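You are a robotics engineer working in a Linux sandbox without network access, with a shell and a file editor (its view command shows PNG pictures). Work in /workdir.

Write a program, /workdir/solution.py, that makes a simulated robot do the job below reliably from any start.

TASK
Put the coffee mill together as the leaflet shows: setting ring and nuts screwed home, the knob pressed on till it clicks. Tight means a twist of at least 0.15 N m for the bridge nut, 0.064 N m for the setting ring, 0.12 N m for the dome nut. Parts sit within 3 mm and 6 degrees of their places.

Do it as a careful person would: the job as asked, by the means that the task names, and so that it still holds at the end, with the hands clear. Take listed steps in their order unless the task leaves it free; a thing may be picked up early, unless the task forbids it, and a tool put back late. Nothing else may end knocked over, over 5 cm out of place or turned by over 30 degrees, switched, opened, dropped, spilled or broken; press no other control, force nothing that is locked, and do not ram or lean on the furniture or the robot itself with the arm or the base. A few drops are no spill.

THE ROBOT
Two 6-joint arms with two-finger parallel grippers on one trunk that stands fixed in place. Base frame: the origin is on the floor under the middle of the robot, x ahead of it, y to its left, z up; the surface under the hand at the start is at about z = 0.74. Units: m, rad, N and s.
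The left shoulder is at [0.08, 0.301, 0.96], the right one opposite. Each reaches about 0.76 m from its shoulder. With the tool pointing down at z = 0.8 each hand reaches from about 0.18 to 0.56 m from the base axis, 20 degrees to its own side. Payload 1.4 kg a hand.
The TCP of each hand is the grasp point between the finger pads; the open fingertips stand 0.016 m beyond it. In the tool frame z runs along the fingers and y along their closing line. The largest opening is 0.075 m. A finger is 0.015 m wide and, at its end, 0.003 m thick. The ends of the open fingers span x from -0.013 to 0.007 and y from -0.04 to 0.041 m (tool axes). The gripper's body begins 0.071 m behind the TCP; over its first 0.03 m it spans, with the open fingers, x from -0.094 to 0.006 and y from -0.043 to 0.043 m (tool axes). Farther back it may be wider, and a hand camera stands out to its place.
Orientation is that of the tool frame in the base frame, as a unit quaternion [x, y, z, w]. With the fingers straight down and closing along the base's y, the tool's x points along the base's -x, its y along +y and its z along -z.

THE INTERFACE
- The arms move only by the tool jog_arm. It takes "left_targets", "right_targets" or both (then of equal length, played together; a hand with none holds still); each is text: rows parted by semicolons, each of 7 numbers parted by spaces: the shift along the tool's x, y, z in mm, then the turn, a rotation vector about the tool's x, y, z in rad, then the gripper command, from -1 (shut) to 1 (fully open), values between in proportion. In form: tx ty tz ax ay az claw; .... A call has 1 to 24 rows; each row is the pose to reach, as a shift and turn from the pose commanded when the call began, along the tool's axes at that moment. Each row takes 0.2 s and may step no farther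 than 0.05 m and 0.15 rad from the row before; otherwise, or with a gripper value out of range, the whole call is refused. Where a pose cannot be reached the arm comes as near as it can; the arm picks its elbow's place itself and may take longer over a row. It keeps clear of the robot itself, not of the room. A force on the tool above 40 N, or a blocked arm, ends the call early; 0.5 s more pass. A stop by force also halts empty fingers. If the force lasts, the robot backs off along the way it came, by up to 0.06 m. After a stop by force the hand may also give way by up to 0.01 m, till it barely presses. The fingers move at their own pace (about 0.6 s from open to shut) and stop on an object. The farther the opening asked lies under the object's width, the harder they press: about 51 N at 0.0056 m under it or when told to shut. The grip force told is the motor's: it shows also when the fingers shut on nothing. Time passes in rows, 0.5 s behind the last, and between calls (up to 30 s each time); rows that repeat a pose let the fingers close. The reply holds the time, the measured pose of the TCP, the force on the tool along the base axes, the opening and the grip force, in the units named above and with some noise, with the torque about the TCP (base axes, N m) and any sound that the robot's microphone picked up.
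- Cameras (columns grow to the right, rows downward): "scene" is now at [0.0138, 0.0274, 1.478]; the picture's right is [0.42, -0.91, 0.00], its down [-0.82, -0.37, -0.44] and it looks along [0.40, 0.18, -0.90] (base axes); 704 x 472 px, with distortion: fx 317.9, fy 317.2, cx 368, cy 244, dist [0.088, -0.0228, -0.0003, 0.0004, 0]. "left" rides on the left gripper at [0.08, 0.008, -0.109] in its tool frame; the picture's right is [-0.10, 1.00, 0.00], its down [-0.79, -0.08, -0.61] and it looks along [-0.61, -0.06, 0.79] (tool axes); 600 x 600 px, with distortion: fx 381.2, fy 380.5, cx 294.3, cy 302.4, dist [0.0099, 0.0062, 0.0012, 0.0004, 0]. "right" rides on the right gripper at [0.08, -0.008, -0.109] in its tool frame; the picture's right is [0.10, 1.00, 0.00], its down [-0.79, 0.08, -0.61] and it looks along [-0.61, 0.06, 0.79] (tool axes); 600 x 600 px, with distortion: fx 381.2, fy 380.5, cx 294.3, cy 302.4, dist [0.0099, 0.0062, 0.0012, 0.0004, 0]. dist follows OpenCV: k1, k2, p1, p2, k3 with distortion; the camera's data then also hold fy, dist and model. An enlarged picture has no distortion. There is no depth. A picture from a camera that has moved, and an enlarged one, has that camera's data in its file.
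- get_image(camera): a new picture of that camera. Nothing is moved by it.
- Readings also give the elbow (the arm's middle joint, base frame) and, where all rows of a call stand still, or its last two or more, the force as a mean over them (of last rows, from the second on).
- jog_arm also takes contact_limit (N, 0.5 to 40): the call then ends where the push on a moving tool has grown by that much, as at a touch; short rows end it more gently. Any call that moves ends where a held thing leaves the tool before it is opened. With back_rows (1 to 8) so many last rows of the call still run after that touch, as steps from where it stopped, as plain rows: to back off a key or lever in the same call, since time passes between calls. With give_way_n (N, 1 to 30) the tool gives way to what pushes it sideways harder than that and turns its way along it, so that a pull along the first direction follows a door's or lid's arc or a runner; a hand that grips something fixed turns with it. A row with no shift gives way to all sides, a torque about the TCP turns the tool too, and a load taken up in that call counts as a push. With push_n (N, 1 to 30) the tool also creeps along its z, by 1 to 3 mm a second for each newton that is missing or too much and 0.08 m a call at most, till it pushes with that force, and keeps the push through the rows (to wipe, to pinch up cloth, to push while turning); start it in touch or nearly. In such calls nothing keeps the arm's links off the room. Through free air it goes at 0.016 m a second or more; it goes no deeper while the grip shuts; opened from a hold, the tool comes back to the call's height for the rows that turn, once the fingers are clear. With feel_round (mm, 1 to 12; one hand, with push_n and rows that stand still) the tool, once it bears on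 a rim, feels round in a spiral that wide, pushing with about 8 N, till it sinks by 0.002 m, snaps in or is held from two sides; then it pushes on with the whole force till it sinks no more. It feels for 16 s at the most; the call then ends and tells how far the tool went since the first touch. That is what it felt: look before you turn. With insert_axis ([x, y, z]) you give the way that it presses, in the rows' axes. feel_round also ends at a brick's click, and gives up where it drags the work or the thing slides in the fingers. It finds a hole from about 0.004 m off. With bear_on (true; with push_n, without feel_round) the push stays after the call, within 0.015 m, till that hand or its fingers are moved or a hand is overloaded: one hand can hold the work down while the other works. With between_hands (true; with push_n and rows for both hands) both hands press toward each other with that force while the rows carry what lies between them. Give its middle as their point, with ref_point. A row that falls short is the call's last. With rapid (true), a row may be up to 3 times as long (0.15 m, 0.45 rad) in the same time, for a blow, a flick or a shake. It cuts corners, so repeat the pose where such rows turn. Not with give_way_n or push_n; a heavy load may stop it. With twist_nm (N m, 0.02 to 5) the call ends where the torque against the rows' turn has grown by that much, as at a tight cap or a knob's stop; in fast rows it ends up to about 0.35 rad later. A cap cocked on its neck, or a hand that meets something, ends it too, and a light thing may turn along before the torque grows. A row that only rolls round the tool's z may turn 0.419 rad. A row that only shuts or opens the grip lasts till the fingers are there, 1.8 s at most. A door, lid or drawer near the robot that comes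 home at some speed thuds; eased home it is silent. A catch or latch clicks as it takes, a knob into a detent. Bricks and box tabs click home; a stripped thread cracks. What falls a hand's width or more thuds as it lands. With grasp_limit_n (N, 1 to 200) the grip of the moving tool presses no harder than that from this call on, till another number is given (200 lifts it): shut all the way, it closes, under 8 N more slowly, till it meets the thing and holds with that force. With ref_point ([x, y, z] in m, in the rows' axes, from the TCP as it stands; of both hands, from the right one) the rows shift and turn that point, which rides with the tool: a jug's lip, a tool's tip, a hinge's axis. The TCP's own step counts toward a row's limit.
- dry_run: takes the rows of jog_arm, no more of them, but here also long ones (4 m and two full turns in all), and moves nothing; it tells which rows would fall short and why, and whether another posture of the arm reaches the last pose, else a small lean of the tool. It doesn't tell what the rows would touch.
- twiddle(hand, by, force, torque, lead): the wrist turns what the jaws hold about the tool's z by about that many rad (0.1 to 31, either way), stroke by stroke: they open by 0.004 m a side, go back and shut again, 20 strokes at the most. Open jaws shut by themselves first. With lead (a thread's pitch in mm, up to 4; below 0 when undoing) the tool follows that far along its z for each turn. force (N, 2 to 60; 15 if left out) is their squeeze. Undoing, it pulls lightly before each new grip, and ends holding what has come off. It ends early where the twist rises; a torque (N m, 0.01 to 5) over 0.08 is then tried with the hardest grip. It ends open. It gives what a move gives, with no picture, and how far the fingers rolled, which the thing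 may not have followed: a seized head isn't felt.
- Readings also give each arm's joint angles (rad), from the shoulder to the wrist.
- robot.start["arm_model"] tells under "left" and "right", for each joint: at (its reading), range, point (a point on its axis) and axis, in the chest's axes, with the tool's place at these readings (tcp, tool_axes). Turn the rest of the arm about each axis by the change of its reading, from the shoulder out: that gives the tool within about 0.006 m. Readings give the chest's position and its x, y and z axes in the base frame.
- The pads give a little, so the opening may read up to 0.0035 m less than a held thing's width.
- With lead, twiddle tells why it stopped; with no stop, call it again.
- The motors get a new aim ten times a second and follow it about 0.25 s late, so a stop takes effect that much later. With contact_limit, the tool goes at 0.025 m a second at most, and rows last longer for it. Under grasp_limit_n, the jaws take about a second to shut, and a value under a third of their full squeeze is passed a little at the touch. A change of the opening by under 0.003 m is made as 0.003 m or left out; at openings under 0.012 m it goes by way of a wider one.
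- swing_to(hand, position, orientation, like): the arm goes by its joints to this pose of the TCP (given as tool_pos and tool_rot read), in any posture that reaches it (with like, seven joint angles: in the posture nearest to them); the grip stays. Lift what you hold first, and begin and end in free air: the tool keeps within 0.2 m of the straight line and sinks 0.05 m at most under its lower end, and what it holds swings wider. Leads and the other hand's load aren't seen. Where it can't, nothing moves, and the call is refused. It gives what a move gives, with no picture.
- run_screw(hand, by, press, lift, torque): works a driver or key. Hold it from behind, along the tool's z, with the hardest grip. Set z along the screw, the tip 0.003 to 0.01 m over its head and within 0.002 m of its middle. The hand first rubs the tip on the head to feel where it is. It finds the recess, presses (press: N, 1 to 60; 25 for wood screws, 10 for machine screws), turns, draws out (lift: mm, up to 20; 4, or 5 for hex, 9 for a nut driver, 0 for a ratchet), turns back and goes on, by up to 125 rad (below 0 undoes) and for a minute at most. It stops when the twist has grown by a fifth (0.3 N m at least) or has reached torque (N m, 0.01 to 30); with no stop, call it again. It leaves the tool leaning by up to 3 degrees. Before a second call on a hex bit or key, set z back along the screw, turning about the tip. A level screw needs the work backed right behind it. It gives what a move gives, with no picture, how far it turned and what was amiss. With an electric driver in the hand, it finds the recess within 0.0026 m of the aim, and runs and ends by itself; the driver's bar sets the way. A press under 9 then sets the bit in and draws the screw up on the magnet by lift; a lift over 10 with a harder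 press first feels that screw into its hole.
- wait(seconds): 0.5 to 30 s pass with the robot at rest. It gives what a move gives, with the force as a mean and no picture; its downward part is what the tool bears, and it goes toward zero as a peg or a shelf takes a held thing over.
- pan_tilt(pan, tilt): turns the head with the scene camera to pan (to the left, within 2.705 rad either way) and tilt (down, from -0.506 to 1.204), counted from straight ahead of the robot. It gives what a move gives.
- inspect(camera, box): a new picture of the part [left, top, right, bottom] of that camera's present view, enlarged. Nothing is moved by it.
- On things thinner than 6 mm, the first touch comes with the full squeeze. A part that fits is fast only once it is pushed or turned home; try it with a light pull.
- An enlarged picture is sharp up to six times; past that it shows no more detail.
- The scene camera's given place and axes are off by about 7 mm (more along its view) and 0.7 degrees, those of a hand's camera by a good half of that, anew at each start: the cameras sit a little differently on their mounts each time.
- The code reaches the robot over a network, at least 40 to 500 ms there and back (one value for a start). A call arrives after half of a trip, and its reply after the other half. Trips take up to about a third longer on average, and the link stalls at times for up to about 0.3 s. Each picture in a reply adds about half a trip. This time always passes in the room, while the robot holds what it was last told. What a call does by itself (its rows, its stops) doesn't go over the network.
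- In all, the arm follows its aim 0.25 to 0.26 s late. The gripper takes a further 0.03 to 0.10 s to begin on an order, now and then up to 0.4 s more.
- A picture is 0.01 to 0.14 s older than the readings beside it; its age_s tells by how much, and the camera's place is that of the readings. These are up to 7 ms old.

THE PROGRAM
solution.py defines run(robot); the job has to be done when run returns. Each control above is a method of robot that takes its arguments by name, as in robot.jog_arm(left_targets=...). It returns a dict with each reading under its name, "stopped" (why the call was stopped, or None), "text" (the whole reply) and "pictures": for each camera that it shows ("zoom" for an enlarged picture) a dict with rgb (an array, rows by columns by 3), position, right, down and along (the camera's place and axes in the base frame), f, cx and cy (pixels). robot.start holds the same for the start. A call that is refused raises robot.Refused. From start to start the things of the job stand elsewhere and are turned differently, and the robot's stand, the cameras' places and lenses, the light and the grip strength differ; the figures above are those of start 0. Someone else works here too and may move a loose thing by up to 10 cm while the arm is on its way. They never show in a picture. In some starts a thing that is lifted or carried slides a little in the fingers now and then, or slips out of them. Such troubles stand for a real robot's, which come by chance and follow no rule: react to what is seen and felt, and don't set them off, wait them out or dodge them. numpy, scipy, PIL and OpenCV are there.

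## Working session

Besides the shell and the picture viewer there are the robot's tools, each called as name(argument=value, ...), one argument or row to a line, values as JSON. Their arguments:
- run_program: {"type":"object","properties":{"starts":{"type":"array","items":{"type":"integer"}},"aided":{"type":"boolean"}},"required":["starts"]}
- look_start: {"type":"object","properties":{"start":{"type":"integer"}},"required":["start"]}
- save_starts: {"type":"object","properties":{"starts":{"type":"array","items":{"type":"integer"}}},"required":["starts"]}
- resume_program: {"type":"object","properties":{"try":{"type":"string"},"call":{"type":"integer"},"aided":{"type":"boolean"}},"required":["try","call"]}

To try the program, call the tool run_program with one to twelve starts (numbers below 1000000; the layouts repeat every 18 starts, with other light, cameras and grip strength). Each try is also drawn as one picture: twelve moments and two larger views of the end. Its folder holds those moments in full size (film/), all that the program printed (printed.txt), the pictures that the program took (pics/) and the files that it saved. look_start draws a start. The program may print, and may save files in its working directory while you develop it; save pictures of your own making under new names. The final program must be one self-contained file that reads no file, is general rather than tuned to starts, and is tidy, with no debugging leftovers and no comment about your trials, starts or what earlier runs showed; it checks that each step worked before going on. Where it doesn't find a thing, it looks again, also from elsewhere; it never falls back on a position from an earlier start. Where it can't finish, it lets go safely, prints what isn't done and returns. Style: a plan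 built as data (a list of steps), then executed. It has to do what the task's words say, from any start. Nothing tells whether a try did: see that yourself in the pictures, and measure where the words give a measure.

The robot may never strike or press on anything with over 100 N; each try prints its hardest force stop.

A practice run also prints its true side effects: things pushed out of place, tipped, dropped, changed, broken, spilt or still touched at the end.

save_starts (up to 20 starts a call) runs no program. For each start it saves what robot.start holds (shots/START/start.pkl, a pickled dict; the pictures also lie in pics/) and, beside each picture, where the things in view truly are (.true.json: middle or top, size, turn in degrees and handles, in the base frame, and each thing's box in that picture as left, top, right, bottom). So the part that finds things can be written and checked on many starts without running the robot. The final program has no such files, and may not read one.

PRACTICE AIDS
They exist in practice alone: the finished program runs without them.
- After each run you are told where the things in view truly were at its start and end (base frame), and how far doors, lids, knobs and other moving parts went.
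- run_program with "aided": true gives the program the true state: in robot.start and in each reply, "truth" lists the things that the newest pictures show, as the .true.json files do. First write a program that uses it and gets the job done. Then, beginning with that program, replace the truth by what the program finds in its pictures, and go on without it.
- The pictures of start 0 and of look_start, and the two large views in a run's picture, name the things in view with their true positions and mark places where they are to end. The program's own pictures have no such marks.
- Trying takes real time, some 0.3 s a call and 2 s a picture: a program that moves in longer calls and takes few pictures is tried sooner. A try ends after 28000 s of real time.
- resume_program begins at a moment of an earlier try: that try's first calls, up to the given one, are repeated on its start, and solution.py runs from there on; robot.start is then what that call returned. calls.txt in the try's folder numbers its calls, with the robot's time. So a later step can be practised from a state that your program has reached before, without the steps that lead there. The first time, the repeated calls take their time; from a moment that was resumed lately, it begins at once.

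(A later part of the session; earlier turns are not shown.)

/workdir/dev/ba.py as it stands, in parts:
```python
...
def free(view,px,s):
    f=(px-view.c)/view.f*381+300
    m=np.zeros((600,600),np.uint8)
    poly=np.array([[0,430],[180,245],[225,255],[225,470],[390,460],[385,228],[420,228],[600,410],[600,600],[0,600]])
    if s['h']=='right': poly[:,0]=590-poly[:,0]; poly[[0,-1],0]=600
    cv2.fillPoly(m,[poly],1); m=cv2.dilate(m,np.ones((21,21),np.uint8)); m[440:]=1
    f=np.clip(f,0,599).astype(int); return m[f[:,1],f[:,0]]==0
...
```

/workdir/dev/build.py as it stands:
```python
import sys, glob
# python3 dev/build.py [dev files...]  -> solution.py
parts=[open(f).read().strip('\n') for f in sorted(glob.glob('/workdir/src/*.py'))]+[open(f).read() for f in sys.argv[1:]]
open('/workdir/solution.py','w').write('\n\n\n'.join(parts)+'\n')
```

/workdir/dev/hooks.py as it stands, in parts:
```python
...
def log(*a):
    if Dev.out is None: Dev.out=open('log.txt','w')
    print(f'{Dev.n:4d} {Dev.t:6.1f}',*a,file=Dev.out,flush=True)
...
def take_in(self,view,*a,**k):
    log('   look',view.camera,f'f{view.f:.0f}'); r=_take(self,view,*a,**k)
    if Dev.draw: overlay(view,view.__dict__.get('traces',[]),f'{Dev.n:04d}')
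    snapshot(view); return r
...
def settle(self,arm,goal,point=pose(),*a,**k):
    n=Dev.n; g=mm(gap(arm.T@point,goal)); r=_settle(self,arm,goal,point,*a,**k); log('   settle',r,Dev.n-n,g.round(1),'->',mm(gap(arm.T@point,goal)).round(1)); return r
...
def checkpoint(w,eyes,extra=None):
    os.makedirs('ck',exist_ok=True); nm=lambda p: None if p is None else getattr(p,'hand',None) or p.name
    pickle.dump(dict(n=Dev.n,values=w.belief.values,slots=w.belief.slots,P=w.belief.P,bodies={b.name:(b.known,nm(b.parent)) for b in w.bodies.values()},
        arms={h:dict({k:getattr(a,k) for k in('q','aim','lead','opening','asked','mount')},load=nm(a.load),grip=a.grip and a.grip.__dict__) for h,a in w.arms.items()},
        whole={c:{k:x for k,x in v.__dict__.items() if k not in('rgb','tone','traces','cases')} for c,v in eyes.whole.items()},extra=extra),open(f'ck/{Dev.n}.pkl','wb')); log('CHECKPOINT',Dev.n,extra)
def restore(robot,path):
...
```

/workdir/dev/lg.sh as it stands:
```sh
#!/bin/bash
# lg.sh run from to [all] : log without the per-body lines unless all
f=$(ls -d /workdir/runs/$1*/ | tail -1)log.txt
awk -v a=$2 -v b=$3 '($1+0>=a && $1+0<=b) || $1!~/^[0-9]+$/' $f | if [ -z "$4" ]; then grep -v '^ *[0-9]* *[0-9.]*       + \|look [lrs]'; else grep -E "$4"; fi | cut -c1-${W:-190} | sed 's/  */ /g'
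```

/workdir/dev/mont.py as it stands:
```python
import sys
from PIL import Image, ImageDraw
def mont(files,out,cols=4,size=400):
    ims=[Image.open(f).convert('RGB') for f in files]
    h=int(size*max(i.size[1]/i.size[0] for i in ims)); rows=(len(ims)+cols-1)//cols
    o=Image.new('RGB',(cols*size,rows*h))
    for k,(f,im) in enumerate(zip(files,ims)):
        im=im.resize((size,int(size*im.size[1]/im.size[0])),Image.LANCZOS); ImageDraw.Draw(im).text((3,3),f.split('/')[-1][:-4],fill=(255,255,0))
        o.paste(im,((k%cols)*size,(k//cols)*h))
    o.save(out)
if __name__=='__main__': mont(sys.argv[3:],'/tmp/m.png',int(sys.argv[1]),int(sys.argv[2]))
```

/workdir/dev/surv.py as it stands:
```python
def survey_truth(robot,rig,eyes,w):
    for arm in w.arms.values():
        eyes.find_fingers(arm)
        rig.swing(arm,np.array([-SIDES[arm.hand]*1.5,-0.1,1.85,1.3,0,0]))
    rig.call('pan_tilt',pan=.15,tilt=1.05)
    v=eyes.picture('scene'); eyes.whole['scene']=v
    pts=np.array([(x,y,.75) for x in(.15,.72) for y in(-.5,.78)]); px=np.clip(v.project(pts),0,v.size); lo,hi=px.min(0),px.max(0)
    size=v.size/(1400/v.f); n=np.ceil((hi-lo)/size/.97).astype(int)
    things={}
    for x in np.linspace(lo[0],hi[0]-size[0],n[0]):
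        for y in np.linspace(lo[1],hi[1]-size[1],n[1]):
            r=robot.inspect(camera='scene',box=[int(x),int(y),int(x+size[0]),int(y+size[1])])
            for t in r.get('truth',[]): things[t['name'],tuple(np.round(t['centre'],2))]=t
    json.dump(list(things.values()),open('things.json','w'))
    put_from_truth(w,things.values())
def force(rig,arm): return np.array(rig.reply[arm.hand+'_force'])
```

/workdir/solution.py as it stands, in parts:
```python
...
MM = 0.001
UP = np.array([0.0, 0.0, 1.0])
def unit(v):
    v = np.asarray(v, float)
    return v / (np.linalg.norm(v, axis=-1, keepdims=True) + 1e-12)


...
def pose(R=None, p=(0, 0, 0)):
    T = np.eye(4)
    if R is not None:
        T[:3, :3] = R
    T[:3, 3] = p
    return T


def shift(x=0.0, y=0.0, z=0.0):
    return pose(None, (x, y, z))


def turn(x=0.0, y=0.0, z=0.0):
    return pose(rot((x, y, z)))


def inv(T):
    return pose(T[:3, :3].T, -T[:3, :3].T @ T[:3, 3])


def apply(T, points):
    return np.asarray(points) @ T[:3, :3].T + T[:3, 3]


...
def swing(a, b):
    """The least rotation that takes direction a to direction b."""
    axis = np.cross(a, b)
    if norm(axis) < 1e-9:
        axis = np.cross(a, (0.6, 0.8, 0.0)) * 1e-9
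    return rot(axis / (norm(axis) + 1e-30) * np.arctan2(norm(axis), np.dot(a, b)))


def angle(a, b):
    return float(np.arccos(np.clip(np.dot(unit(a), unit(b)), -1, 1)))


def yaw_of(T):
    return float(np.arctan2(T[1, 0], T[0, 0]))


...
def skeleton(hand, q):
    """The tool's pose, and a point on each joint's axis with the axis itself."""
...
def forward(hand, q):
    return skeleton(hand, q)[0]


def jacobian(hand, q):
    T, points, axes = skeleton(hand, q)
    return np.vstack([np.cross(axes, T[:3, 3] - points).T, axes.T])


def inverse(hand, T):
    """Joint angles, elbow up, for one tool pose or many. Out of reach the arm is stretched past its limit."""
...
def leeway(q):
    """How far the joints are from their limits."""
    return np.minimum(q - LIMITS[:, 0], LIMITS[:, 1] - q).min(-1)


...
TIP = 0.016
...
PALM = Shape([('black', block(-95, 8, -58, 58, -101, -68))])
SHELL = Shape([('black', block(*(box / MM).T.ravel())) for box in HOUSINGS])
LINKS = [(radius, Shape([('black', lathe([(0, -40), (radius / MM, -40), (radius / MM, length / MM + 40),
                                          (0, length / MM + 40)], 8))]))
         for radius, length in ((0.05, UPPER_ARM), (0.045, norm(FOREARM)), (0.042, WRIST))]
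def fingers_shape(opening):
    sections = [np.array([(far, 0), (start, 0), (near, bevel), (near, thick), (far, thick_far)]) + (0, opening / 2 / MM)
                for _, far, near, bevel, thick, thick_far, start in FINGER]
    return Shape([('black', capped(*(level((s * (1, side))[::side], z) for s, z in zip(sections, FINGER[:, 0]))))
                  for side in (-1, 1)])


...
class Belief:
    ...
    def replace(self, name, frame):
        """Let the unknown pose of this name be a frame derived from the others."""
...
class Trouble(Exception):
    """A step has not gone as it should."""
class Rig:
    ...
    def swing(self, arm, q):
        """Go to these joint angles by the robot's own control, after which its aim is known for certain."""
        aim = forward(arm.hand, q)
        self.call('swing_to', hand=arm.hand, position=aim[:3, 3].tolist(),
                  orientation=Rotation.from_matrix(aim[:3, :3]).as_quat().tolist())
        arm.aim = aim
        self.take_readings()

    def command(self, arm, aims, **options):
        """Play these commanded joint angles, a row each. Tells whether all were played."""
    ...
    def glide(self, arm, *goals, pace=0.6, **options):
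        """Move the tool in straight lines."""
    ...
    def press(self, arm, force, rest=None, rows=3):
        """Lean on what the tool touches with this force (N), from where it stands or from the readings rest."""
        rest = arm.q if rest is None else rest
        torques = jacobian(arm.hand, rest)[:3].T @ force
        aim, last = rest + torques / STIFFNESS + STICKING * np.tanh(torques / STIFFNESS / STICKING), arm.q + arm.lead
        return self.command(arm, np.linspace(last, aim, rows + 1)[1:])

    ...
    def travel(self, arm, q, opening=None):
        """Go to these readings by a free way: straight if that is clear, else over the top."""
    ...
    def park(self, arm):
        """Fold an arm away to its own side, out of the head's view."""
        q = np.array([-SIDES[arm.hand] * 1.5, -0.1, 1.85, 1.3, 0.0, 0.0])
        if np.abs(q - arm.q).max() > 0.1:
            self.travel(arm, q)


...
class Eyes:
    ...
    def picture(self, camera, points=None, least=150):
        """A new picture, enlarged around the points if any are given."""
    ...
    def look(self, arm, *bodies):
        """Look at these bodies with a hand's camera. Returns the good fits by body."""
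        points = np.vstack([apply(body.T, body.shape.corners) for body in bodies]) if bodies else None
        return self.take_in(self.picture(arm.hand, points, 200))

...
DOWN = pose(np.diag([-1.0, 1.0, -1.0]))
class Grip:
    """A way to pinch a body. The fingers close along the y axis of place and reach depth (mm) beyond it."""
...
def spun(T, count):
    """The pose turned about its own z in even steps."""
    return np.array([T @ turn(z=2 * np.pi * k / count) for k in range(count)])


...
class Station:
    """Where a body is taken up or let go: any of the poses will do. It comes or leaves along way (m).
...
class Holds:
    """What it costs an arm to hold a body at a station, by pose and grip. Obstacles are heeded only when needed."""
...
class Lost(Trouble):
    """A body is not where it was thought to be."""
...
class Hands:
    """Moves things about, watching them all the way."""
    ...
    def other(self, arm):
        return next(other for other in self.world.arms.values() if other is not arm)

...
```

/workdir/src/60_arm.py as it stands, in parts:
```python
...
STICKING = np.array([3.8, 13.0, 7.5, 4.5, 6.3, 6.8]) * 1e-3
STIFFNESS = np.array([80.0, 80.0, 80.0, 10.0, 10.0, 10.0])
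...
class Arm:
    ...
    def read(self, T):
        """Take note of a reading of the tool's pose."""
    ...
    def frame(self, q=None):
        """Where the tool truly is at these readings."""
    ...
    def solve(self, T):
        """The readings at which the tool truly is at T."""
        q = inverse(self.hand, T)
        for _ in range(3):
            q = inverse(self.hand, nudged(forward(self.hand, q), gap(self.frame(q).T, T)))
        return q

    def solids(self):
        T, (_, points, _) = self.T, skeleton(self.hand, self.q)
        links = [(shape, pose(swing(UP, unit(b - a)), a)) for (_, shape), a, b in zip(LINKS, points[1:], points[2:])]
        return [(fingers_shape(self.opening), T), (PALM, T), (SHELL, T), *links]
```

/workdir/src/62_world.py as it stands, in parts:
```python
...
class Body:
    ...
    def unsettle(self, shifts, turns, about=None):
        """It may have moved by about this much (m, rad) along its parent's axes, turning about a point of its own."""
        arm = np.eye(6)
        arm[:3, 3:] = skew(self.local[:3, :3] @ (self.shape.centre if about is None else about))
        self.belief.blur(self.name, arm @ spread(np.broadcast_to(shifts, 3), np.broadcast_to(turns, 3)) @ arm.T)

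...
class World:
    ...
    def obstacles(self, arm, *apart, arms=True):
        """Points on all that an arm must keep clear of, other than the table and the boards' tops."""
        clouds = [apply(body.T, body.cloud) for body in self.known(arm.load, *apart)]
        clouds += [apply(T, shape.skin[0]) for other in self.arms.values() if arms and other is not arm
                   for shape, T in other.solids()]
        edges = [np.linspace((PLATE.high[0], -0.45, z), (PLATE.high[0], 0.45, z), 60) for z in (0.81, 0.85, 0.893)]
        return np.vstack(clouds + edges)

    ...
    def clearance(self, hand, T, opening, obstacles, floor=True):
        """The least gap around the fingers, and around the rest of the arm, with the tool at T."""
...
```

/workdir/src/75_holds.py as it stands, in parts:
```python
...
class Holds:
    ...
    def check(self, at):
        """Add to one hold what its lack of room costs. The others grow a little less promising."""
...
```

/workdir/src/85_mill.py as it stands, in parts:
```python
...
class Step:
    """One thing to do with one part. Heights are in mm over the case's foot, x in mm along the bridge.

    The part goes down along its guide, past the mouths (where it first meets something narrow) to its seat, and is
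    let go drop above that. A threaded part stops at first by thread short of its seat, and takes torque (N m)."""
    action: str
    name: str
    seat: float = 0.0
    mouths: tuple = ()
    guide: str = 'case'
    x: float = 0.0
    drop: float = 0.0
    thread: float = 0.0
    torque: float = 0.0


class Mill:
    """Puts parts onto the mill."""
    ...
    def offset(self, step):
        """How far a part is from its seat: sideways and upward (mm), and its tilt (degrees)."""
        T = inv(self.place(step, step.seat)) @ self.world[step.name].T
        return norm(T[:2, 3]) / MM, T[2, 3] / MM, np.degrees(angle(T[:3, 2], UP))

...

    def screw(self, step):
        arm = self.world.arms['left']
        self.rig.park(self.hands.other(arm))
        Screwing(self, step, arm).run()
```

```bash
cd /workdir && cat > dev/sl.sh <<'EOF'
#!/bin/bash
# short log: sl.sh run from to [regex]
W=${W:-170} /workdir/dev/lg.sh $1 ${2:-0} ${3:-99999} "${4:-ROLL|OVER|TWIST|DONE|PASSED|ROUTE|SLIDE|stopped|sound|CHECK|took|LETGO|Trace|File|Error|Trouble|Lost|TROUBLE}" | sed 's/F \[[^]]*\] lead \[.* \([-0-9]*\)\.\] open/l6 \1/'
EOF
chmod +x dev/sl.sh; dev/sl.sh 019
```

```text
 739 1443.6 OVER [1.22 6.67 0.56] [[(877, -133.0)], [(845, -63.0)], [(804, -109.0)]]
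 740 1448.5 ROLL True 4.1 Mz 0.0 l6 20 0.004 9.6
 747 1458.4 OVER [1.03 4.02 1.04] [[(876, 69.0)], [(845, -131.0)], [(804, -109.0)]]
 748 1459.5 TWIST -0.02 Mz 0.05 l6 15 0.034 57.5
 749 1460.7 TWIST -0.02 Mz 0.05 l6 27 0.034 57.7
 750 1461.9 TWIST -0.04 Mz 0.03 l6 21 0.034 57.8
 751 1463.0 TWIST 0.02 Mz 0.09 l6 22 0.034 58.1
 752 1464.2 TWIST -0.03 Mz 0.04 l6 23 0.034 57.9
 753 1465.3 TWIST -0.02 Mz 0.05 l6 23 0.034 58.1
 754 1466.6 TWIST 0.01 Mz 0.08 l6 22 0.034 58.0
 755 1467.9 TWIST -0.02 Mz 0.05 l6 22 0.034 58.0
 756 1469.1 TWIST 0.0 Mz 0.07 l6 16 0.034 57.7
 757 1470.3 TWIST -0.01 Mz 0.06 l6 15 0.034 58.1
 758 1471.4 TWIST 0.0 Mz 0.07 l6 18 0.034 58.4
 759 1472.6 TWIST 0.01 Mz 0.08 l6 17 0.034 58.1
 760 1473.7 TWIST -0.01 Mz 0.06 l6 18 0.034 57.7
 761 1474.9 TWIST 0.01 Mz 0.08 l6 16 0.034 58.2
 762 1476.1 TWIST -0.02 Mz 0.05 l6 16 0.034 57.8
 763 1477.3 TWIST -0.02 Mz 0.05 l6 16 0.034 58.1
 764 1478.4 TWIST -0.01 Mz 0.06 l6 18 0.034 58.0
 765 1479.6 TWIST 0.0 Mz 0.07 l6 15 0.034 57.3
 766 1480.8 TWIST -0.03 Mz 0.04 l6 16 0.034 58.3
 767 1481.9 TWIST -0.05 Mz 0.02 l6 22 0.034 57.5
 768 1483.1 TWIST -0.01 Mz 0.06 l6 14 0.034 58.6
 769 1484.2 TWIST 0.0 Mz 0.07 l6 18 0.034 57.4
 770 1485.4 TWIST -0.01 Mz 0.06 l6 15 0.034 58.4
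 771 1486.6 TWIST -0.03 Mz 0.04 l6 14 0.034 57.8
 772 1487.8 TWIST 0.0 Mz 0.07 l6 17 0.034 58.0
 773 1488.9 TWIST -0.02 Mz 0.05 l6 18 0.034 58.1
 781 1500.3 OVER [0.43 4.99 0.94] [[(876, 39.0)], [(845, -115.0)], [(804, -109.0)]]
 782 1505.3 ROLL True 4.1 Mz 0.08 l6 16 0.0347 6.1
 794 1522.0 OVER [0.21 4.85 0.94] [[(876, -143.0)], [(845, -156.0)], [(804, -109.0)]]
 795 1526.9 ROLL True 4.1 Mz 0.0 l6 19 0.0347 4.2
 804 1538.3 OVER [0.29 4.34 0.77] [[(875, 27.0)], [(845, 130.0)], [(804, -109.0)]]
 805 1539.5 TWIST -0.01 Mz 0.06 l6 9 0.0348 57.7
 806 1540.6 TWIST 0.01 Mz 0.08 l6 18 0.0348 57.7
 807 1541.8 TWIST -0.07 Mz 0.0 l6 20 0.0348 58.0
 808 1542.9 TWIST -0.03 Mz 0.04 l6 20 0.0348 57.8
 809 1544.1 TWIST -0.03 Mz 0.04 l6 23 0.0348 57.8
 810 1545.2 TWIST -0.04 Mz 0.03 l6 23 0.0348 58.1
 811 1546.5 TWIST -0.04 Mz 0.03 l6 21 0.0348 57.5
 812 1547.6 TWIST 0.02 Mz 0.09 l6 18 0.0348 58.0
 813 1548.8 TWIST 0.01 Mz 0.08 l6 22 0.0348 57.9
 814 1550.0 TWIST -0.04 Mz 0.03 l6 21 0.0348 58.5
 815 1551.1 TWIST -0.02 Mz 0.05 l6 20 0.0348 57.6
 816 1552.2 TWIST -0.06 Mz 0.01 l6 16 0.0348 57.7
 817 1553.4 TWIST -0.01 Mz 0.06 l6 19 0.0348 58.1
 818 1554.6 TWIST 0.03 Mz 0.1 l6 20 0.0348 57.6
 819 1555.7 TWIST -0.03 Mz 0.04 l6 16 0.0348 58.3
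 820 1556.9 TWIST -0.02 Mz 0.05 l6 19 0.0348 57.5
 821 1558.1 TWIST -0.03 Mz 0.04 l6 19 0.0348 58.1
 822 1559.2 TWIST -0.03 Mz 0.04 l6 20 0.0348 58.0
 823 1560.5 TWIST -0.04 Mz 0.03 l6 14 0.0348 57.9
 824 1561.6 TWIST -0.02 Mz 0.05 l6 21 0.0348 58.0
 825 1562.8 TWIST -0.03 Mz 0.04 l6 14 0.0348 57.9
 826 1563.9 TWIST -0.03 Mz 0.04 l6 17 0.0348 58.1
 827 1565.1 TWIST 0.02 Mz 0.09 l6 17 0.0348 57.7
 828 1566.2 TWIST 0.0 Mz 0.07 l6 15 0.0348 58.2
 829 1567.4 TWIST -0.03 Mz 0.04 l6 18 0.0348 58.5
 830 1568.5 TWIST -0.02 Mz 0.05 l6 14 0.0348 58.1
 838 1579.2 OVER [0.22 4.11 0.86] [[(875, -5.0)], [(845, 144.0)], [(804, -109.0)]]
 839 1584.0 ROLL True 4.1 Mz 0.05 l6 10 0.0355 8.0
 847 1597.0 OVER [0.05 4.07 0.9 ] [[(875, 157.0)], [(845, 58.0)], [(804, -109.0)]]
 848 1601.9 ROLL True 4.1 Mz 0.03 l6 17 0.0349 5.9
 860 1618.8 OVER [0.11 3.77 0.94] [[(874, -41.0)], [(845, -1.0)], [(804, -109.0)]]
 861 1623.7 ROLL True 4.1 Mz 0.06 l6 19 0.0352 6.1
 869 1636.2 OVER [0.33 3.56 1.05] [[(874, 125.0)], [(845, -50.0)], [(804, -109.0)]]
 870 1641.2 ROLL True 4.1 Mz 0.09 l6 10 0.0351 10.7
 878 1653.7 OVER [0.42 3.29 0.97] [[(873, -65.0)], [(845, -85.0)], [(804, -109.0)]]
 879 1658.7 ROLL True 4.1 Mz 0.1 l6 13 0.0355 7.7
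 887 1671.5 OVER [0.58 2.94 0.78] [[(873, 95.0)], [(845, -115.0)], [(804, -109.0)]]
 888 1676.4 ROLL True 4.1 Mz 0.03 l6 8 0.0352 6.4
 895 1688.3 OVER [0.68 2.42 0.67] [[(872, -93.0)], [(845, -145.0)], [(804, -109.0)]]
 896 1693.2 ROLL True 4.1 Mz 0.06 l6 12 0.0355 7.8
 904 1706.1 OVER [0.7 2.25 0.59] [[(872, 68.0)], [(845, 73.0)], [(804, -109.0)]]
 905 1711.1 ROLL True 4.1 Mz 0.02 l6 17 0.0347 4.4
 916 1727.3 OVER [0.66 2.16 0.46] [[(872, -124.0)], [(845, -117.0)], [(804, -109.0)]]
 917 1732.2 ROLL True 4.1 Mz 0.09 l6 15 0.0357 6.9
 925 1744.6 OVER [0.65 2.15 0.33] [[(872, 32.0)], [(845, 39.0)], [(804, -109.0)]]
 926 1749.5 ROLL True 4.1 Mz 0.05 l6 12 0.0355 7.9
 938 1765.8 OVER [0.64 2.11 0.24] [[(872, -169.0)], [(845, -162.0)], [(804, -109.0)]]
 939 1771.0 ROLL True 4.1 Mz 0.11 l6 8 0.0345 11.8
 942 1775.5 Traceback (most recent call last):
 File "solution.py", line 1916, in run
 File "solution.py", line 1989, in run
 File "solution.py", line 1947, in new
 File "solution.py", line 1723, in screw
 File "solution.py", line 1817, in run
 raise Trouble(f'the {body.name} does not get tight')
<run_path>.Trouble: the setting ring does not get tight
```

```bash
cd /workdir && python3 dev/mont.py 3 520 runs/004_start1/pics/00[2-7]_zoom.png
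```

```text
(no output)
```

View /tmp/m.png

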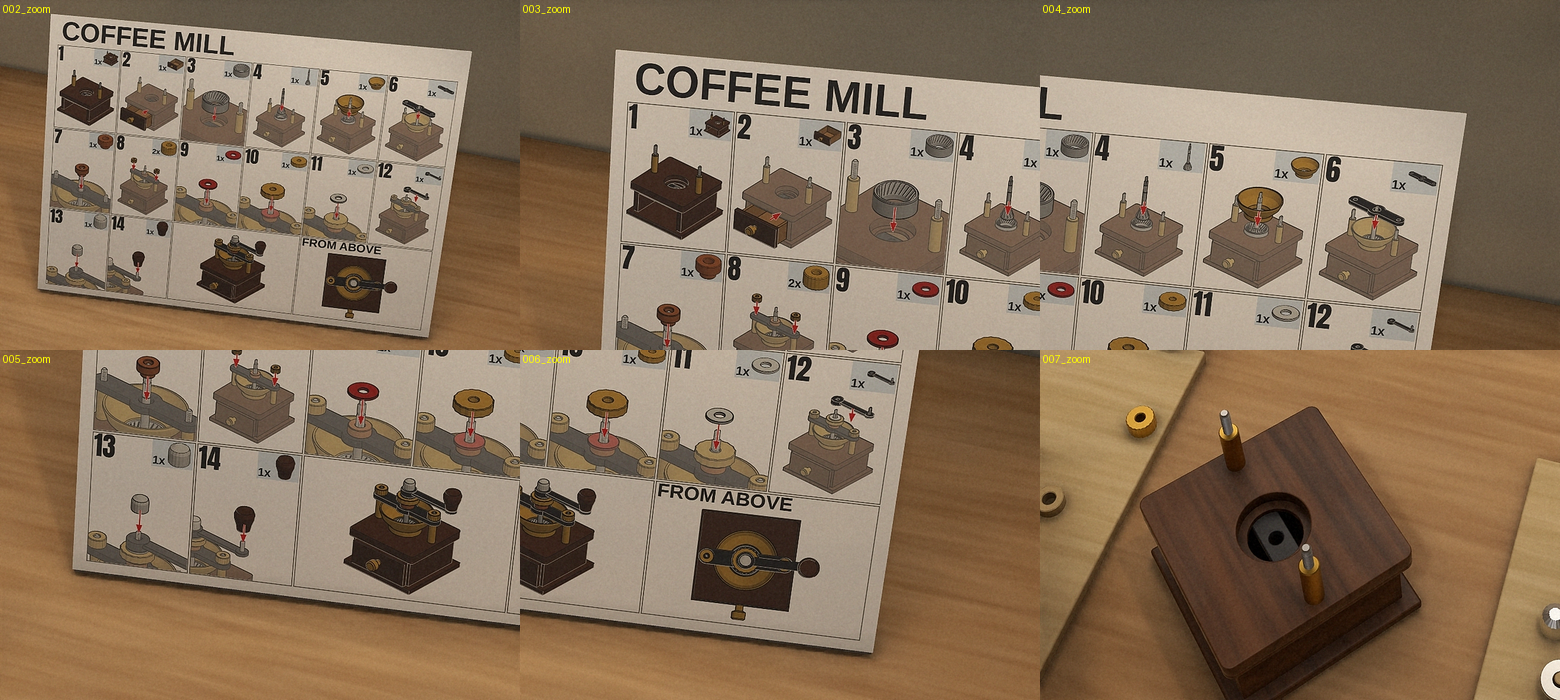

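```bash
cd /workdir
python3 - <<'EOF'
p='/workdir/src/60_arm.py'; s=open(p).read()
a=s.index('    def solids(self):')
s=s[:a]+'''    def solids(self, q=None, opening=None):
        """The hand and the links as they stand, or as they would at other readings."""
        q = self.q if q is None else q
        T, (_, points, _) = self.frame(q).T, skeleton(self.hand, q)
        links = [(shape, pose(swing(UP, unit(b - a)), a)) for (_, shape), a, b in zip(LINKS, points[1:], points[2:])]
        return [(fingers_shape(opening or self.opening), T), (PALM, T), (SHELL, T), *links]

    def skin(self, q=None, opening=None):
        return np.vstack([apply(T, np.vstack([shape.skin[0], shape.corners])) for shape, T in self.solids(q, opening)])
'''
open(p,'w').write(s)
p='/workdir/src/62_world.py'; s=open(p).read()
s=s.replace('''        clouds += [apply(T, shape.skin[0]) for other in self.arms.values() if arms and other is not arm
                   for shape, T in other.solids()]
''','''        clouds += [other.skin() for other in self.arms.values() if arms and other is not arm]
''')
open(p,'w').write(s)
p='/workdir/src/85_mill.py'; s=open(p).read()
s=s[:s.index('    def screw(self')]+'''    def screw(self, step):
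        Screwing(self, step).run()
'''
s=s.replace('''    torque: float = 0.0
''','''    torque: float = 0.0
    held: str = ''
''').replace('''and takes torque (N m)."""''','''and takes torque (N m).
    What is held by the other hand meanwhile keeps the spindle from turning along."""''')
open(p,'w').write(s)
EOF
cat > src/87_screw.py <<'EOF'
# Where the other hand holds a part against the turning (mm), how wide it is there, and the squeeze (N).
STEADY = {'setting ring': ((0, 0, 2.5), 35.0, 13), 'crank': ((82, 0, 20), 5.4, 30)}


class Screwing:
    """The left hand runs a threaded part down in strokes, with a grip that slips at the seat, and then tightens it.

    The setting ring is held still instead, and the spindle is turned backward into it."""

    def __init__(self, mill, step):
        self.mill, self.rig, self.eyes, self.world, self.step = mill, mill.rig, mill.eyes, mill.world, step
        self.arm, self.helper = self.world.arms['left'], self.world.arms['right']
        self.body = self.world[step.name]
        self.backward = step.held == step.name
        self.sense = -1 if self.backward else 1
        self.width = 0.006 if self.backward else 2 * self.body.shape.high[0]
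        self.squeeze = 200 if self.backward else 0.3 / self.width
        self.opening = self.width + 0.011
        T = self.tool(0)
        self.rolls = np.arange(-24, 25) * 0.1 - inverse(self.arm.hand, T)[5]
        self.tools = np.array([T @ turn(z=roll) for roll in self.rolls])
        self.reached = np.array([leeway(self.arm.solve(tool)) > 0.08 for tool in self.tools])
        things = self.world.obstacles(self.arm, mill.case, arms=False)
        self.reached = self.clear_of(things[things[:, 2] > T[2, 3] - TIP + 0.003], 0.001)
        self.first, self.last = self.widest(self.reached)

    def tool(self, roll):
        """The tool's pose for a stroke, at this roll."""
        step = self.step
        above = np.clip(self.mill.offset(step)[1], 0, step.thread + 1)
        place = self.mill.place(step, step.seat + (above + 11 if self.backward else max(above + 1, 3.4))) @ shift(z=TIP)
        return pose(swing(UP, place[:3, 2]) @ DOWN[:3, :3], place[:3, 3]) @ turn(z=roll)

    def clear_of(self, obstacles, margin):
        return np.array([reached and min(self.world.clearance(self.arm.hand, tool, self.opening, obstacles, False)) > margin
                         for tool, reached in zip(self.tools, self.reached)])

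    def widest(self, free):
        """The longest stroke within the free rolls: where it begins and ends."""
        runs = [list(run) for good, run in itertools.groupby(range(len(free)), free.__getitem__) if good]
        best = max(runs, key=len, default=[0])[::self.sense]
        return self.rolls[best[0]], self.rolls[best[-1]]

    def steady(self):
        """Hold a part from the side with the other hand, so that as long a stroke as may be stays free."""
        helper, body = self.helper, self.world[self.step.held]
        point, width, squeeze = STEADY[body.kind]
        place = pose(None, apply(body.T, np.array(point) * MM))
        grips = [Grip(body, pose(), width, 7, -pitch, 0) for pitch in np.radians((55, 65, 75, 82, 89))]
        for grip in grips:
            grip.cost, grip.back = 0.0, 0.04
        holds = Holds(self.world, helper, Station(spun(place, 24), 0 * UP), grips, self.world.obstacles(helper, arms=False))
        strokes = {}
        while (at := holds.best()) not in strokes:
            if at is None:
                raise Trouble(f'the {body.name} cannot be held from the side')
            strokes[at] = self.widest(self.clear_of(helper.skin(helper.solve(holds.tools[at]), width * MM), 0.012))
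            holds.costs[at] += 6 / (abs(np.ptp(strokes[at])) + 0.3) - 1.3
        self.first, self.last = strokes[at]
        grip = grips[at[1]]
        spin = inv(place) @ holds.tools[at]

        def tool(back=0.0):
            return pose(None, apply(body.T, np.array(point) * MM)) @ spin @ shift(z=-back)

        self.rig.park(self.arm)
        self.rig.travel(helper, helper.solve(tool(grip.back)), grip.opening)
        for back in (grip.back, 0.02, 0.0):
            self.rig.glide(helper, tool(back), pace=0.4)
            self.eyes.look(helper)
            self.rig.settle(helper, tool(back), tolerances=(2 * MM, 2 * MM, 1.5 * MM, 0.04, 0.04, 0.04))
        self.rig.grip(helper, 0.0, squeeze)
        if abs(helper.opening - grip.width) > 0.004:
            raise Lost(body, 'is not between the fingers')

    def rolled(self):
        middle = (self.first + self.last) / 2
        return middle + yaw_of(inv(self.tool(middle)) @ self.arm.T)

    def roll(self, to, pitch=0.0):
        now = self.rolled()
        rolls = np.linspace(now, to, int(abs(to - now)) + 2)[1:]
        return self.rig.glide(self.arm, *(self.tool(roll) @ shift(z=pitch * abs(roll - now) / (2 * np.pi)) for roll in rolls),
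                              pace=1.7, rapid=True)

    def regrip(self, roll, squeeze):
        rig, arm, body = self.rig, self.arm, self.body
        if not arm.asked:
            rig.grip(arm, self.opening, relaxed=True)
            self.roll(roll)
        body.unsettle((0.2 * MM, 0.2 * MM, 0.8 * MM), 0.01)
        self.world['spindle'].unsettle((0.2 * MM, 0.2 * MM, 0.3 * MM), 0.003)
        self.mill.case.unsettle((0.5 * MM, 0.5 * MM, 0), (0, 0, 0.008))
        self.eyes.take_in(self.eyes.picture(arm.hand, apply(body.T, body.shape.corners), 300))
        rig.settle(arm, self.tool(roll), tolerances=(1.5 * MM, 1.5 * MM, 1.3 * MM, 0.03, 0.03, 0.06))
        rig.grip(arm, 0.0, squeeze)
        if abs(arm.opening - self.width) > 0.0045:
            raise Lost(body, 'is not between the fingers')

    def twist(self):
        """The torque that the tool puts on the part (N m), less the wrist's own friction."""
        return self.sense * self.rig.reply[self.arm.hand + '_ft_torque'][2] - STICKING[5] * STIFFNESS[5]

    def tighten(self):
        """Turn on in small steps with the hardest grip, bearing down. Tells whether the torque was reached."""
        rig, arm, twists = self.rig, self.arm, [0.0]
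        self.regrip(self.first, 200)
        T, down = forward(arm.hand, arm.q), jacobian(arm.hand, arm.q)[2] * (0 if self.step.held else -4) / STIFFNESS
        for roll in np.arange(0.02, min(abs(self.last - self.first), 0.9), 0.035):
            rig.command(arm, [inverse(arm.hand, T @ turn(z=self.sense * roll)) + down] * 2)
            twists.append(self.twist())
            if np.mean(twists[-2:]) > self.step.torque:
                return True
            if roll > 0.25 and max(twists) < 0.06:
                break
        return False

    def strokes(self):
        rig, arm, body = self.rig, self.arm, self.body
        stroke = abs(self.last - self.first)
        if stroke < 0.5:
            raise Trouble(f'the {body.name} is out of reach')
        rig.travel(arm, arm.solve(shift(z=0.035) @ self.tool(self.first)), self.opening)
        if body not in self.eyes.look(arm):
            raise Lost(body, 'is not on its thread')
        rig.glide(arm, self.tool(self.first), pace=0.3)
        for _ in range(int(STROKES / stroke)):
            self.regrip(self.first, self.squeeze)
            whole = self.roll(self.last, 0.0 if self.backward else 1.0 * MM)
            if self.backward:
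                rig.press(self.helper, -3 * UP, rows=1)
            stiff = not whole or self.twist() + self.sense * arm.lead[5] * STIFFNESS[5] > 0.21
            if stiff and self.tighten():
                return
        raise Trouble(f'the {body.name} does not get tight')

    def withdraw(self, arm, opening):
        if not arm.asked:
            self.rig.grip(arm, opening, relaxed=True)
            self.rig.glide(arm, arm.T @ shift(z=-0.04), pace=0.4)

    def run(self):
        body, step = self.body, self.step
        try:
            if step.held:
                self.steady()
            else:
                self.rig.park(self.helper)
            self.strokes()
        finally:
            self.withdraw(self.arm, self.opening)
            self.withdraw(self.helper, self.helper.opening + 0.014)
        self.mill.case.unsettle((1.5 * MM, 1.5 * MM, 0), (0, 0, 0.02))
        body.unsettle((0.2 * MM, 0.2 * MM, 1.5 * MM), 0.01)
        self.eyes.look(self.arm, body)
        if self.mill.offset(step)[1] > 2.5:
            raise Trouble(f'the {body.name} is tight before it is home')


STROKES = 50
EOF
cat > dev/exp10.py <<'EOF'
_steady=Screwing.steady
def steady(self):
    t=time.process_time(); _steady(self); log('STEADY',self.first,self.last,self.helper.q,'lean',np.degrees(angle(self.helper.T[:3,2],-UP)),self.helper.opening,time.process_time()-t); checkpoint(self.world,self.eyes,'held')
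Screwing.steady=steady
@guarded
def run(robot):
    w,rig,eyes,_=restore(robot,'/workdir/runs/018_start14/ck/724.pkl'); h=Hands(rig,eyes); m=Mill(h); arm=w.arms['left']
    for st in [Step('screw','setting ring',127.5,guide='spindle',thread=5.5,torque=.13,held='setting ring')]:
        getattr(m,st.action)(st); checkpoint(w,eyes,st.name)
EOF
cat > /tmp/t.py <<'EOF'
exec(open('/workdir/solution.py').read())
class R:
    start=None; Refused=Exception
class Stop(Exception): pass
w,rig,eyes,_=restore(R(),'/workdir/runs/018_start14/ck/724.pkl'); h=Hands(rig,eyes); m=Mill(h)
s=Screwing(m,Step('screw','setting ring',127.5,guide='spindle',thread=5.5,torque=.13,held='setting ring')); print(s.first,s.last)
rig.park=lambda a:None
def tv(arm,q,o=None): print(q,np.degrees(angle(forward('right',q)[:3,2],-UP)),forward('right',q)[:3,2],s.first,s.last,time.process_time()); raise Stop
rig.travel=tv
try: s.steady()
except Stop: pass
EOF
python3 dev/build.py dev/hooks.py dev/surv.py dev/exp10.py && cd /tmp && python3 /tmp/t.py
```

```text
2.584298048341032 -1.515701951658968
[ 1.08  0.21  2.16 -0.26  0.03  0.06] 59.11099332123552 [ 0.43  0.74 -0.51] -1.9157019516589684 -1.9157019516589684 2.425576542
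```

```bash
cd /workdir && python3 - <<'EOF'
p='/workdir/src/87_screw.py'; s=open(p).read()
s=s.replace('''    def clear_of(self, obstacles, margin):
        return np.array([reached and min(self.world.clearance(self.arm.hand, tool, self.opening, obstacles, False)) > margin
                         for tool, reached in zip(self.tools, self.reached)])
''','''    def clear_of(self, obstacles):
        """Which rolls are reached with the hand clear of these obstacles."""
        def clear(tool):
            fingers, rest = self.world.clearance(self.arm.hand, tool, self.opening, obstacles, floor=False)
            return fingers > 0.002 and rest > 0.012
        return np.array([reached and clear(tool) for tool, reached in zip(self.tools, self.reached)])
''').replace(", 0.001)\n        self.first",")\n        self.first").replace("width * MM), 0.012))","width * MM)))")
open(p,'w').write(s)
EOF
python3 dev/build.py dev/hooks.py dev/surv.py dev/exp10.py && cd /tmp && cat >> /tmp/t.py <<'EOF'
helper=w.arms['right']; body=w['setting ring']; place=pose(None,apply(body.T,(0,0,.0025)))
grips=[Grip(body,pose(),35,7,-p,0) for p in np.radians((55,65,75,82,89))]
for g in grips: g.cost,g.back=0,.04
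H=Holds(w,helper,Station(spun(place,24),0*UP),grips,w.obstacles(helper,arms=False))
for at in zip(*np.nonzero(np.isfinite(H.costs))):
    c=H.costs[at]; H.check(at); T=H.tools[at]
    print(at[0]*15,at[1],round(c,1),round(H.costs[at],1),np.array(w.clearance('right',T,.049,H.obstacles,False))*1e3,np.ptp(s.widest(s.clear_of(helper.skin(helper.solve(T),.035)))).round(1),end=' | ')
EOF
python3 /tmp/t.py
```

```text
2.584298048341032 -1.515701951658968
[ 1.09  0.43  2.58 -1.37  0.06  0.05] 86.10053466656696 [ 0.51  0.86 -0.07] -0.21570195165896822 -1.515701951658968 2.29483352
0 0 0.7 inf [ 7.01 -5.  ] 0.0 | 0 1 1.0 inf [ 7.01 -5.  ] 0.0 | 0 2 1.4 inf [ 7.01 -5.  ] 0.0 | 0 3 1.8 inf [7.01 3.01] 1.5 | 0 4 2.4 inf [ 7.01 -9.89] 2.0 | 15 0 0.8 inf [ 6.97 -5.  ] 0.0 | 15 1 1.1 inf [ 6.97 -5.  ] 0.0 | 15 2 1.4 inf [ 6.97 -5.  ] 0.0 | 15 3 1.7 inf [4.43 1.98] 1.6 | 15 4 2.0 inf [  1.41 -12.05] 2.0 | 30 0 0.8 inf [ 6.93 -5.  ] 0.0 | 30 1 1.1 inf [ 6.93 -5.  ] 0.0 | 30 2 1.5 inf [ 6.93 -0.2 ] 0.0 | 30 3 1.8 inf [ 5.19 10.39] 1.5 | 30 4 2.4 inf [  0.82 -12.46] 2.1 | 45 0 0.9 inf [ 6.92 13.19] 0.0 | 45 1 1.2 inf [ 6.92 15.31] 0.0 | 45 2 1.5 inf [ 6.92 21.17] 0.0 | 45 3 1.8 inf [ 6.31 17.71] 1.5 | 45 4 3.2 inf [  1.68 -12.95] 1.9 | 60 0 0.9 0.9 [ 6.93 46.04] 0.0 | 60 1 1.2 1.2 [ 6.93 39.43] 0.0 | 60 2 1.6 1.6 [ 6.93 30.28] 0.0 | 60 3 1.9 2.0 [ 6.93 24.92] 1.3 | 60 4 3.6 inf [6.46 2.86] 1.7 | 75 0 1.0 1.0 [ 6.98 49.33] 0.0 | 75 1 1.3 1.3 [ 6.98 39.18] 0.0 | 75 2 1.6 1.6 [ 6.98 29.88] 0.0 | 75 3 1.9 2.0 [ 6.98 24.39] 1.0 | 75 4 3.3 inf [ 6.98 20.89] 1.4 | 90 0 1.0 1.0 [ 7.02 49.99] 0.0 | 90 1 1.3 1.3 [ 7.02 40.39] 0.0 | 90 2 1.7 1.7 [ 7.02 31.75] 0.0 | 90 3 2.0 2.0 [ 6.91 26.72] 0.8 | 90 4 2.6 inf [ 1.7  23.56] 1.2 | 105 0 1.1 1.1 [  6.97 113.46] 0.0 | 105 1 1.4 1.4 [ 6.97 43.7 ] 0.0 | 105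 2 1.7 1.7 [ 6.97 36.2 ] 0.0 | 105 3 2.0 2.0 [ 5.38 32.09] 0.5 | 105 4 2.3 4.0 [ 0.87 28.09] 0.9 | 120 0 1.1 1.1 [  6.93 113.46] 0.0 | 120 1 1.4 1.4 [ 6.93 60.54] 0.0 | 120 2 1.8 1.8 [ 6.93 45.08] 0.0 | 120 3 2.1 2.2 [ 4.41 35.41] 0.2 | 120 4 2.7 4.2 [ 1.2  27.08] 0.6 | 135 0 1.7 1.7 [  6.91 113.46] 0.0 | 135 1 2.0 2.0 [ 6.91 64.48] 0.0 | 135 2 2.5 inf [ 6.91 49.29] 0.0 | 345 0 1.8 inf [ 6.99 -5.  ] 0.0 | 345 1 2.1 inf [ 6.99 -5.  ] 0.0 | 345 2 3.4 inf [ 6.99 -5.  ] 0.0 | 
```

```bash
cd /workdir && sed -i 's/grips = \[Grip(body, pose(), width, 7, -pitch, 0) for pitch in np.radians((55, 65, 75, 82, 89))\]/grips = [Grip(body, pose(), width, 7, pitch, 0) for pitch in np.radians((-89, -83, -77, -68, 50, 58, 66))]/' src/87_screw.py && python3 dev/build.py dev/hooks.py dev/surv.py dev/exp10.py && cd /tmp && sed -i 's/-p,0) for p in np.radians((55,65,75,82,89))/p,0) for p in np.radians((50,58,66))/' t.py && python3 t.py
```

```text
2.584298048341032 -1.515701951658968
[ 1.09  0.45  2.59 -1.42  0.06  0.05] 87.0977537304021 [ 0.51  0.86 -0.05] -0.11570195165896824 -1.515701951658968 2.204186149
165 0 1.1 inf [6.99 2.03] 0.0 | 165 1 1.4 inf [ 6.99 -4.14] 0.0 | 165 2 1.8 inf [  5.77 -24.64] 0.8 | 180 0 0.8 inf [ 7.01 10.02] 0.0 | 180 1 1.1 inf [ 6.84 -2.89] 0.0 | 180 2 1.8 inf [  3.99 -20.09] 0.8 | 300 0 0.9 2.1 [  0.83 113.38] 0.0 | 300 1 1.3 inf [-2.82 96.56] 0.0 | 300 2 2.3 inf [-5.17 28.92] 0.8 | 315 0 1.1 1.1 [  5.92 113.38] 0.0 | 315 1 1.4 1.4 [ 5.48 96.56] 0.0 | 315 2 1.7 2.0 [ 3.71 32.83] 0.8 | 
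```

resume_program(
  try="018_start14",
  call=724,
  aided=true,
)

```text
start 14: the program ran to its end; ended at 1957 s after 408 calls; force stops 0; side effects: none; picture: runs/020_start14/film.png
truly, at the start (base frame, m): mill case middle [0.307, 0.142, 0.804], turned -108.0 degrees; grounds drawer middle [0.404, 0.56, 0.77], turned 150.0 degrees; ring burr middle [0.45, 0.431, 0.759], turned -123.0 degrees; burr spindle middle [0.344, 0.369, 0.802], turned -119.0 degrees; mill funnel middle [0.271, 0.476, 0.768], turned -90.0 degrees; bearing bridge middle [0.289, 0.338, 0.763], turned -90.0 degrees; spindle bush middle [0.475, -0.077, 0.757], turned -106.0 degrees; thrust washer middle [0.454, -0.152, 0.76], turned -106.0 degrees; lock washer middle [0.39, -0.054, 0.76], turned -106.0 degrees; mill crank middle [0.359, -0.167, 0.772], turned -106.0 degrees; bridge nut middle [0.228, 0.398, 0.755], turned -27.0 degrees; setting ring middle [0.413, -0.2, 0.754], turned 130.0 degrees; dome nut middle [0.263, -0.094, 0.758], turned 11.0 degrees; crank knob middle [0.318, -0.106, 0.762], turned 146.0 degrees; burr parts board middle [0.355, 0.4, 0.749], turned -90.0 degrees; crank parts board middle [0.361, -0.141, 0.752], turned -106.0 degrees
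truly, at the end (base frame, m): mill case middle [0.31, 0.143, 0.804], turned -111.0 degrees; grounds drawer middle [0.404, 0.56, 0.77], turned 150.0 degrees; ring burr middle [0.309, 0.143, 0.811], turned -141.0 degrees; burr spindle middle [0.31, 0.143, 0.845], turned 176.0 degrees; mill funnel middle [0.308, 0.143, 0.83], turned -159.0 degrees; bearing bridge middle [0.309, 0.143, 0.852], turned -112.0 degrees; thrust washer middle [0.309, 0.143, 0.866], turned -72.0 degrees; lock washer middle [0.39, -0.054, 0.76], turned -106.0 degrees; mill crank middle [0.358, -0.167, 0.772], turned -106.0 degrees; bridge nut middle [0.291, 0.096, 0.862], turned -140.0 degrees; bridge nut middle [0.328, 0.191, 0.862], turned 45.0 degrees; setting ring middle [0.31, 0.143, 0.872], turned 147.0 degrees; crank knob middle [0.318, -0.106, 0.762], turned 146.0 degrees; crank parts board middle [0.361, -0.141, 0.752], turned -106.0 degrees; burr parts board middle [0.355, 0.4, 0.749], turned -90.0 degrees; mill leaflet middle [0.685, 0.101, 0.873], turned -88.0 degrees
 run
    self.strokes()
    ~~~~~~~~~~~~^^
  File "solution.py", line 1867, in strokes
    raise Trouble(f'the {body.name} does not get tight')
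<run_path>.Trouble: the setting ring does not get tight

1132 cpu 18 t 1957.0
```

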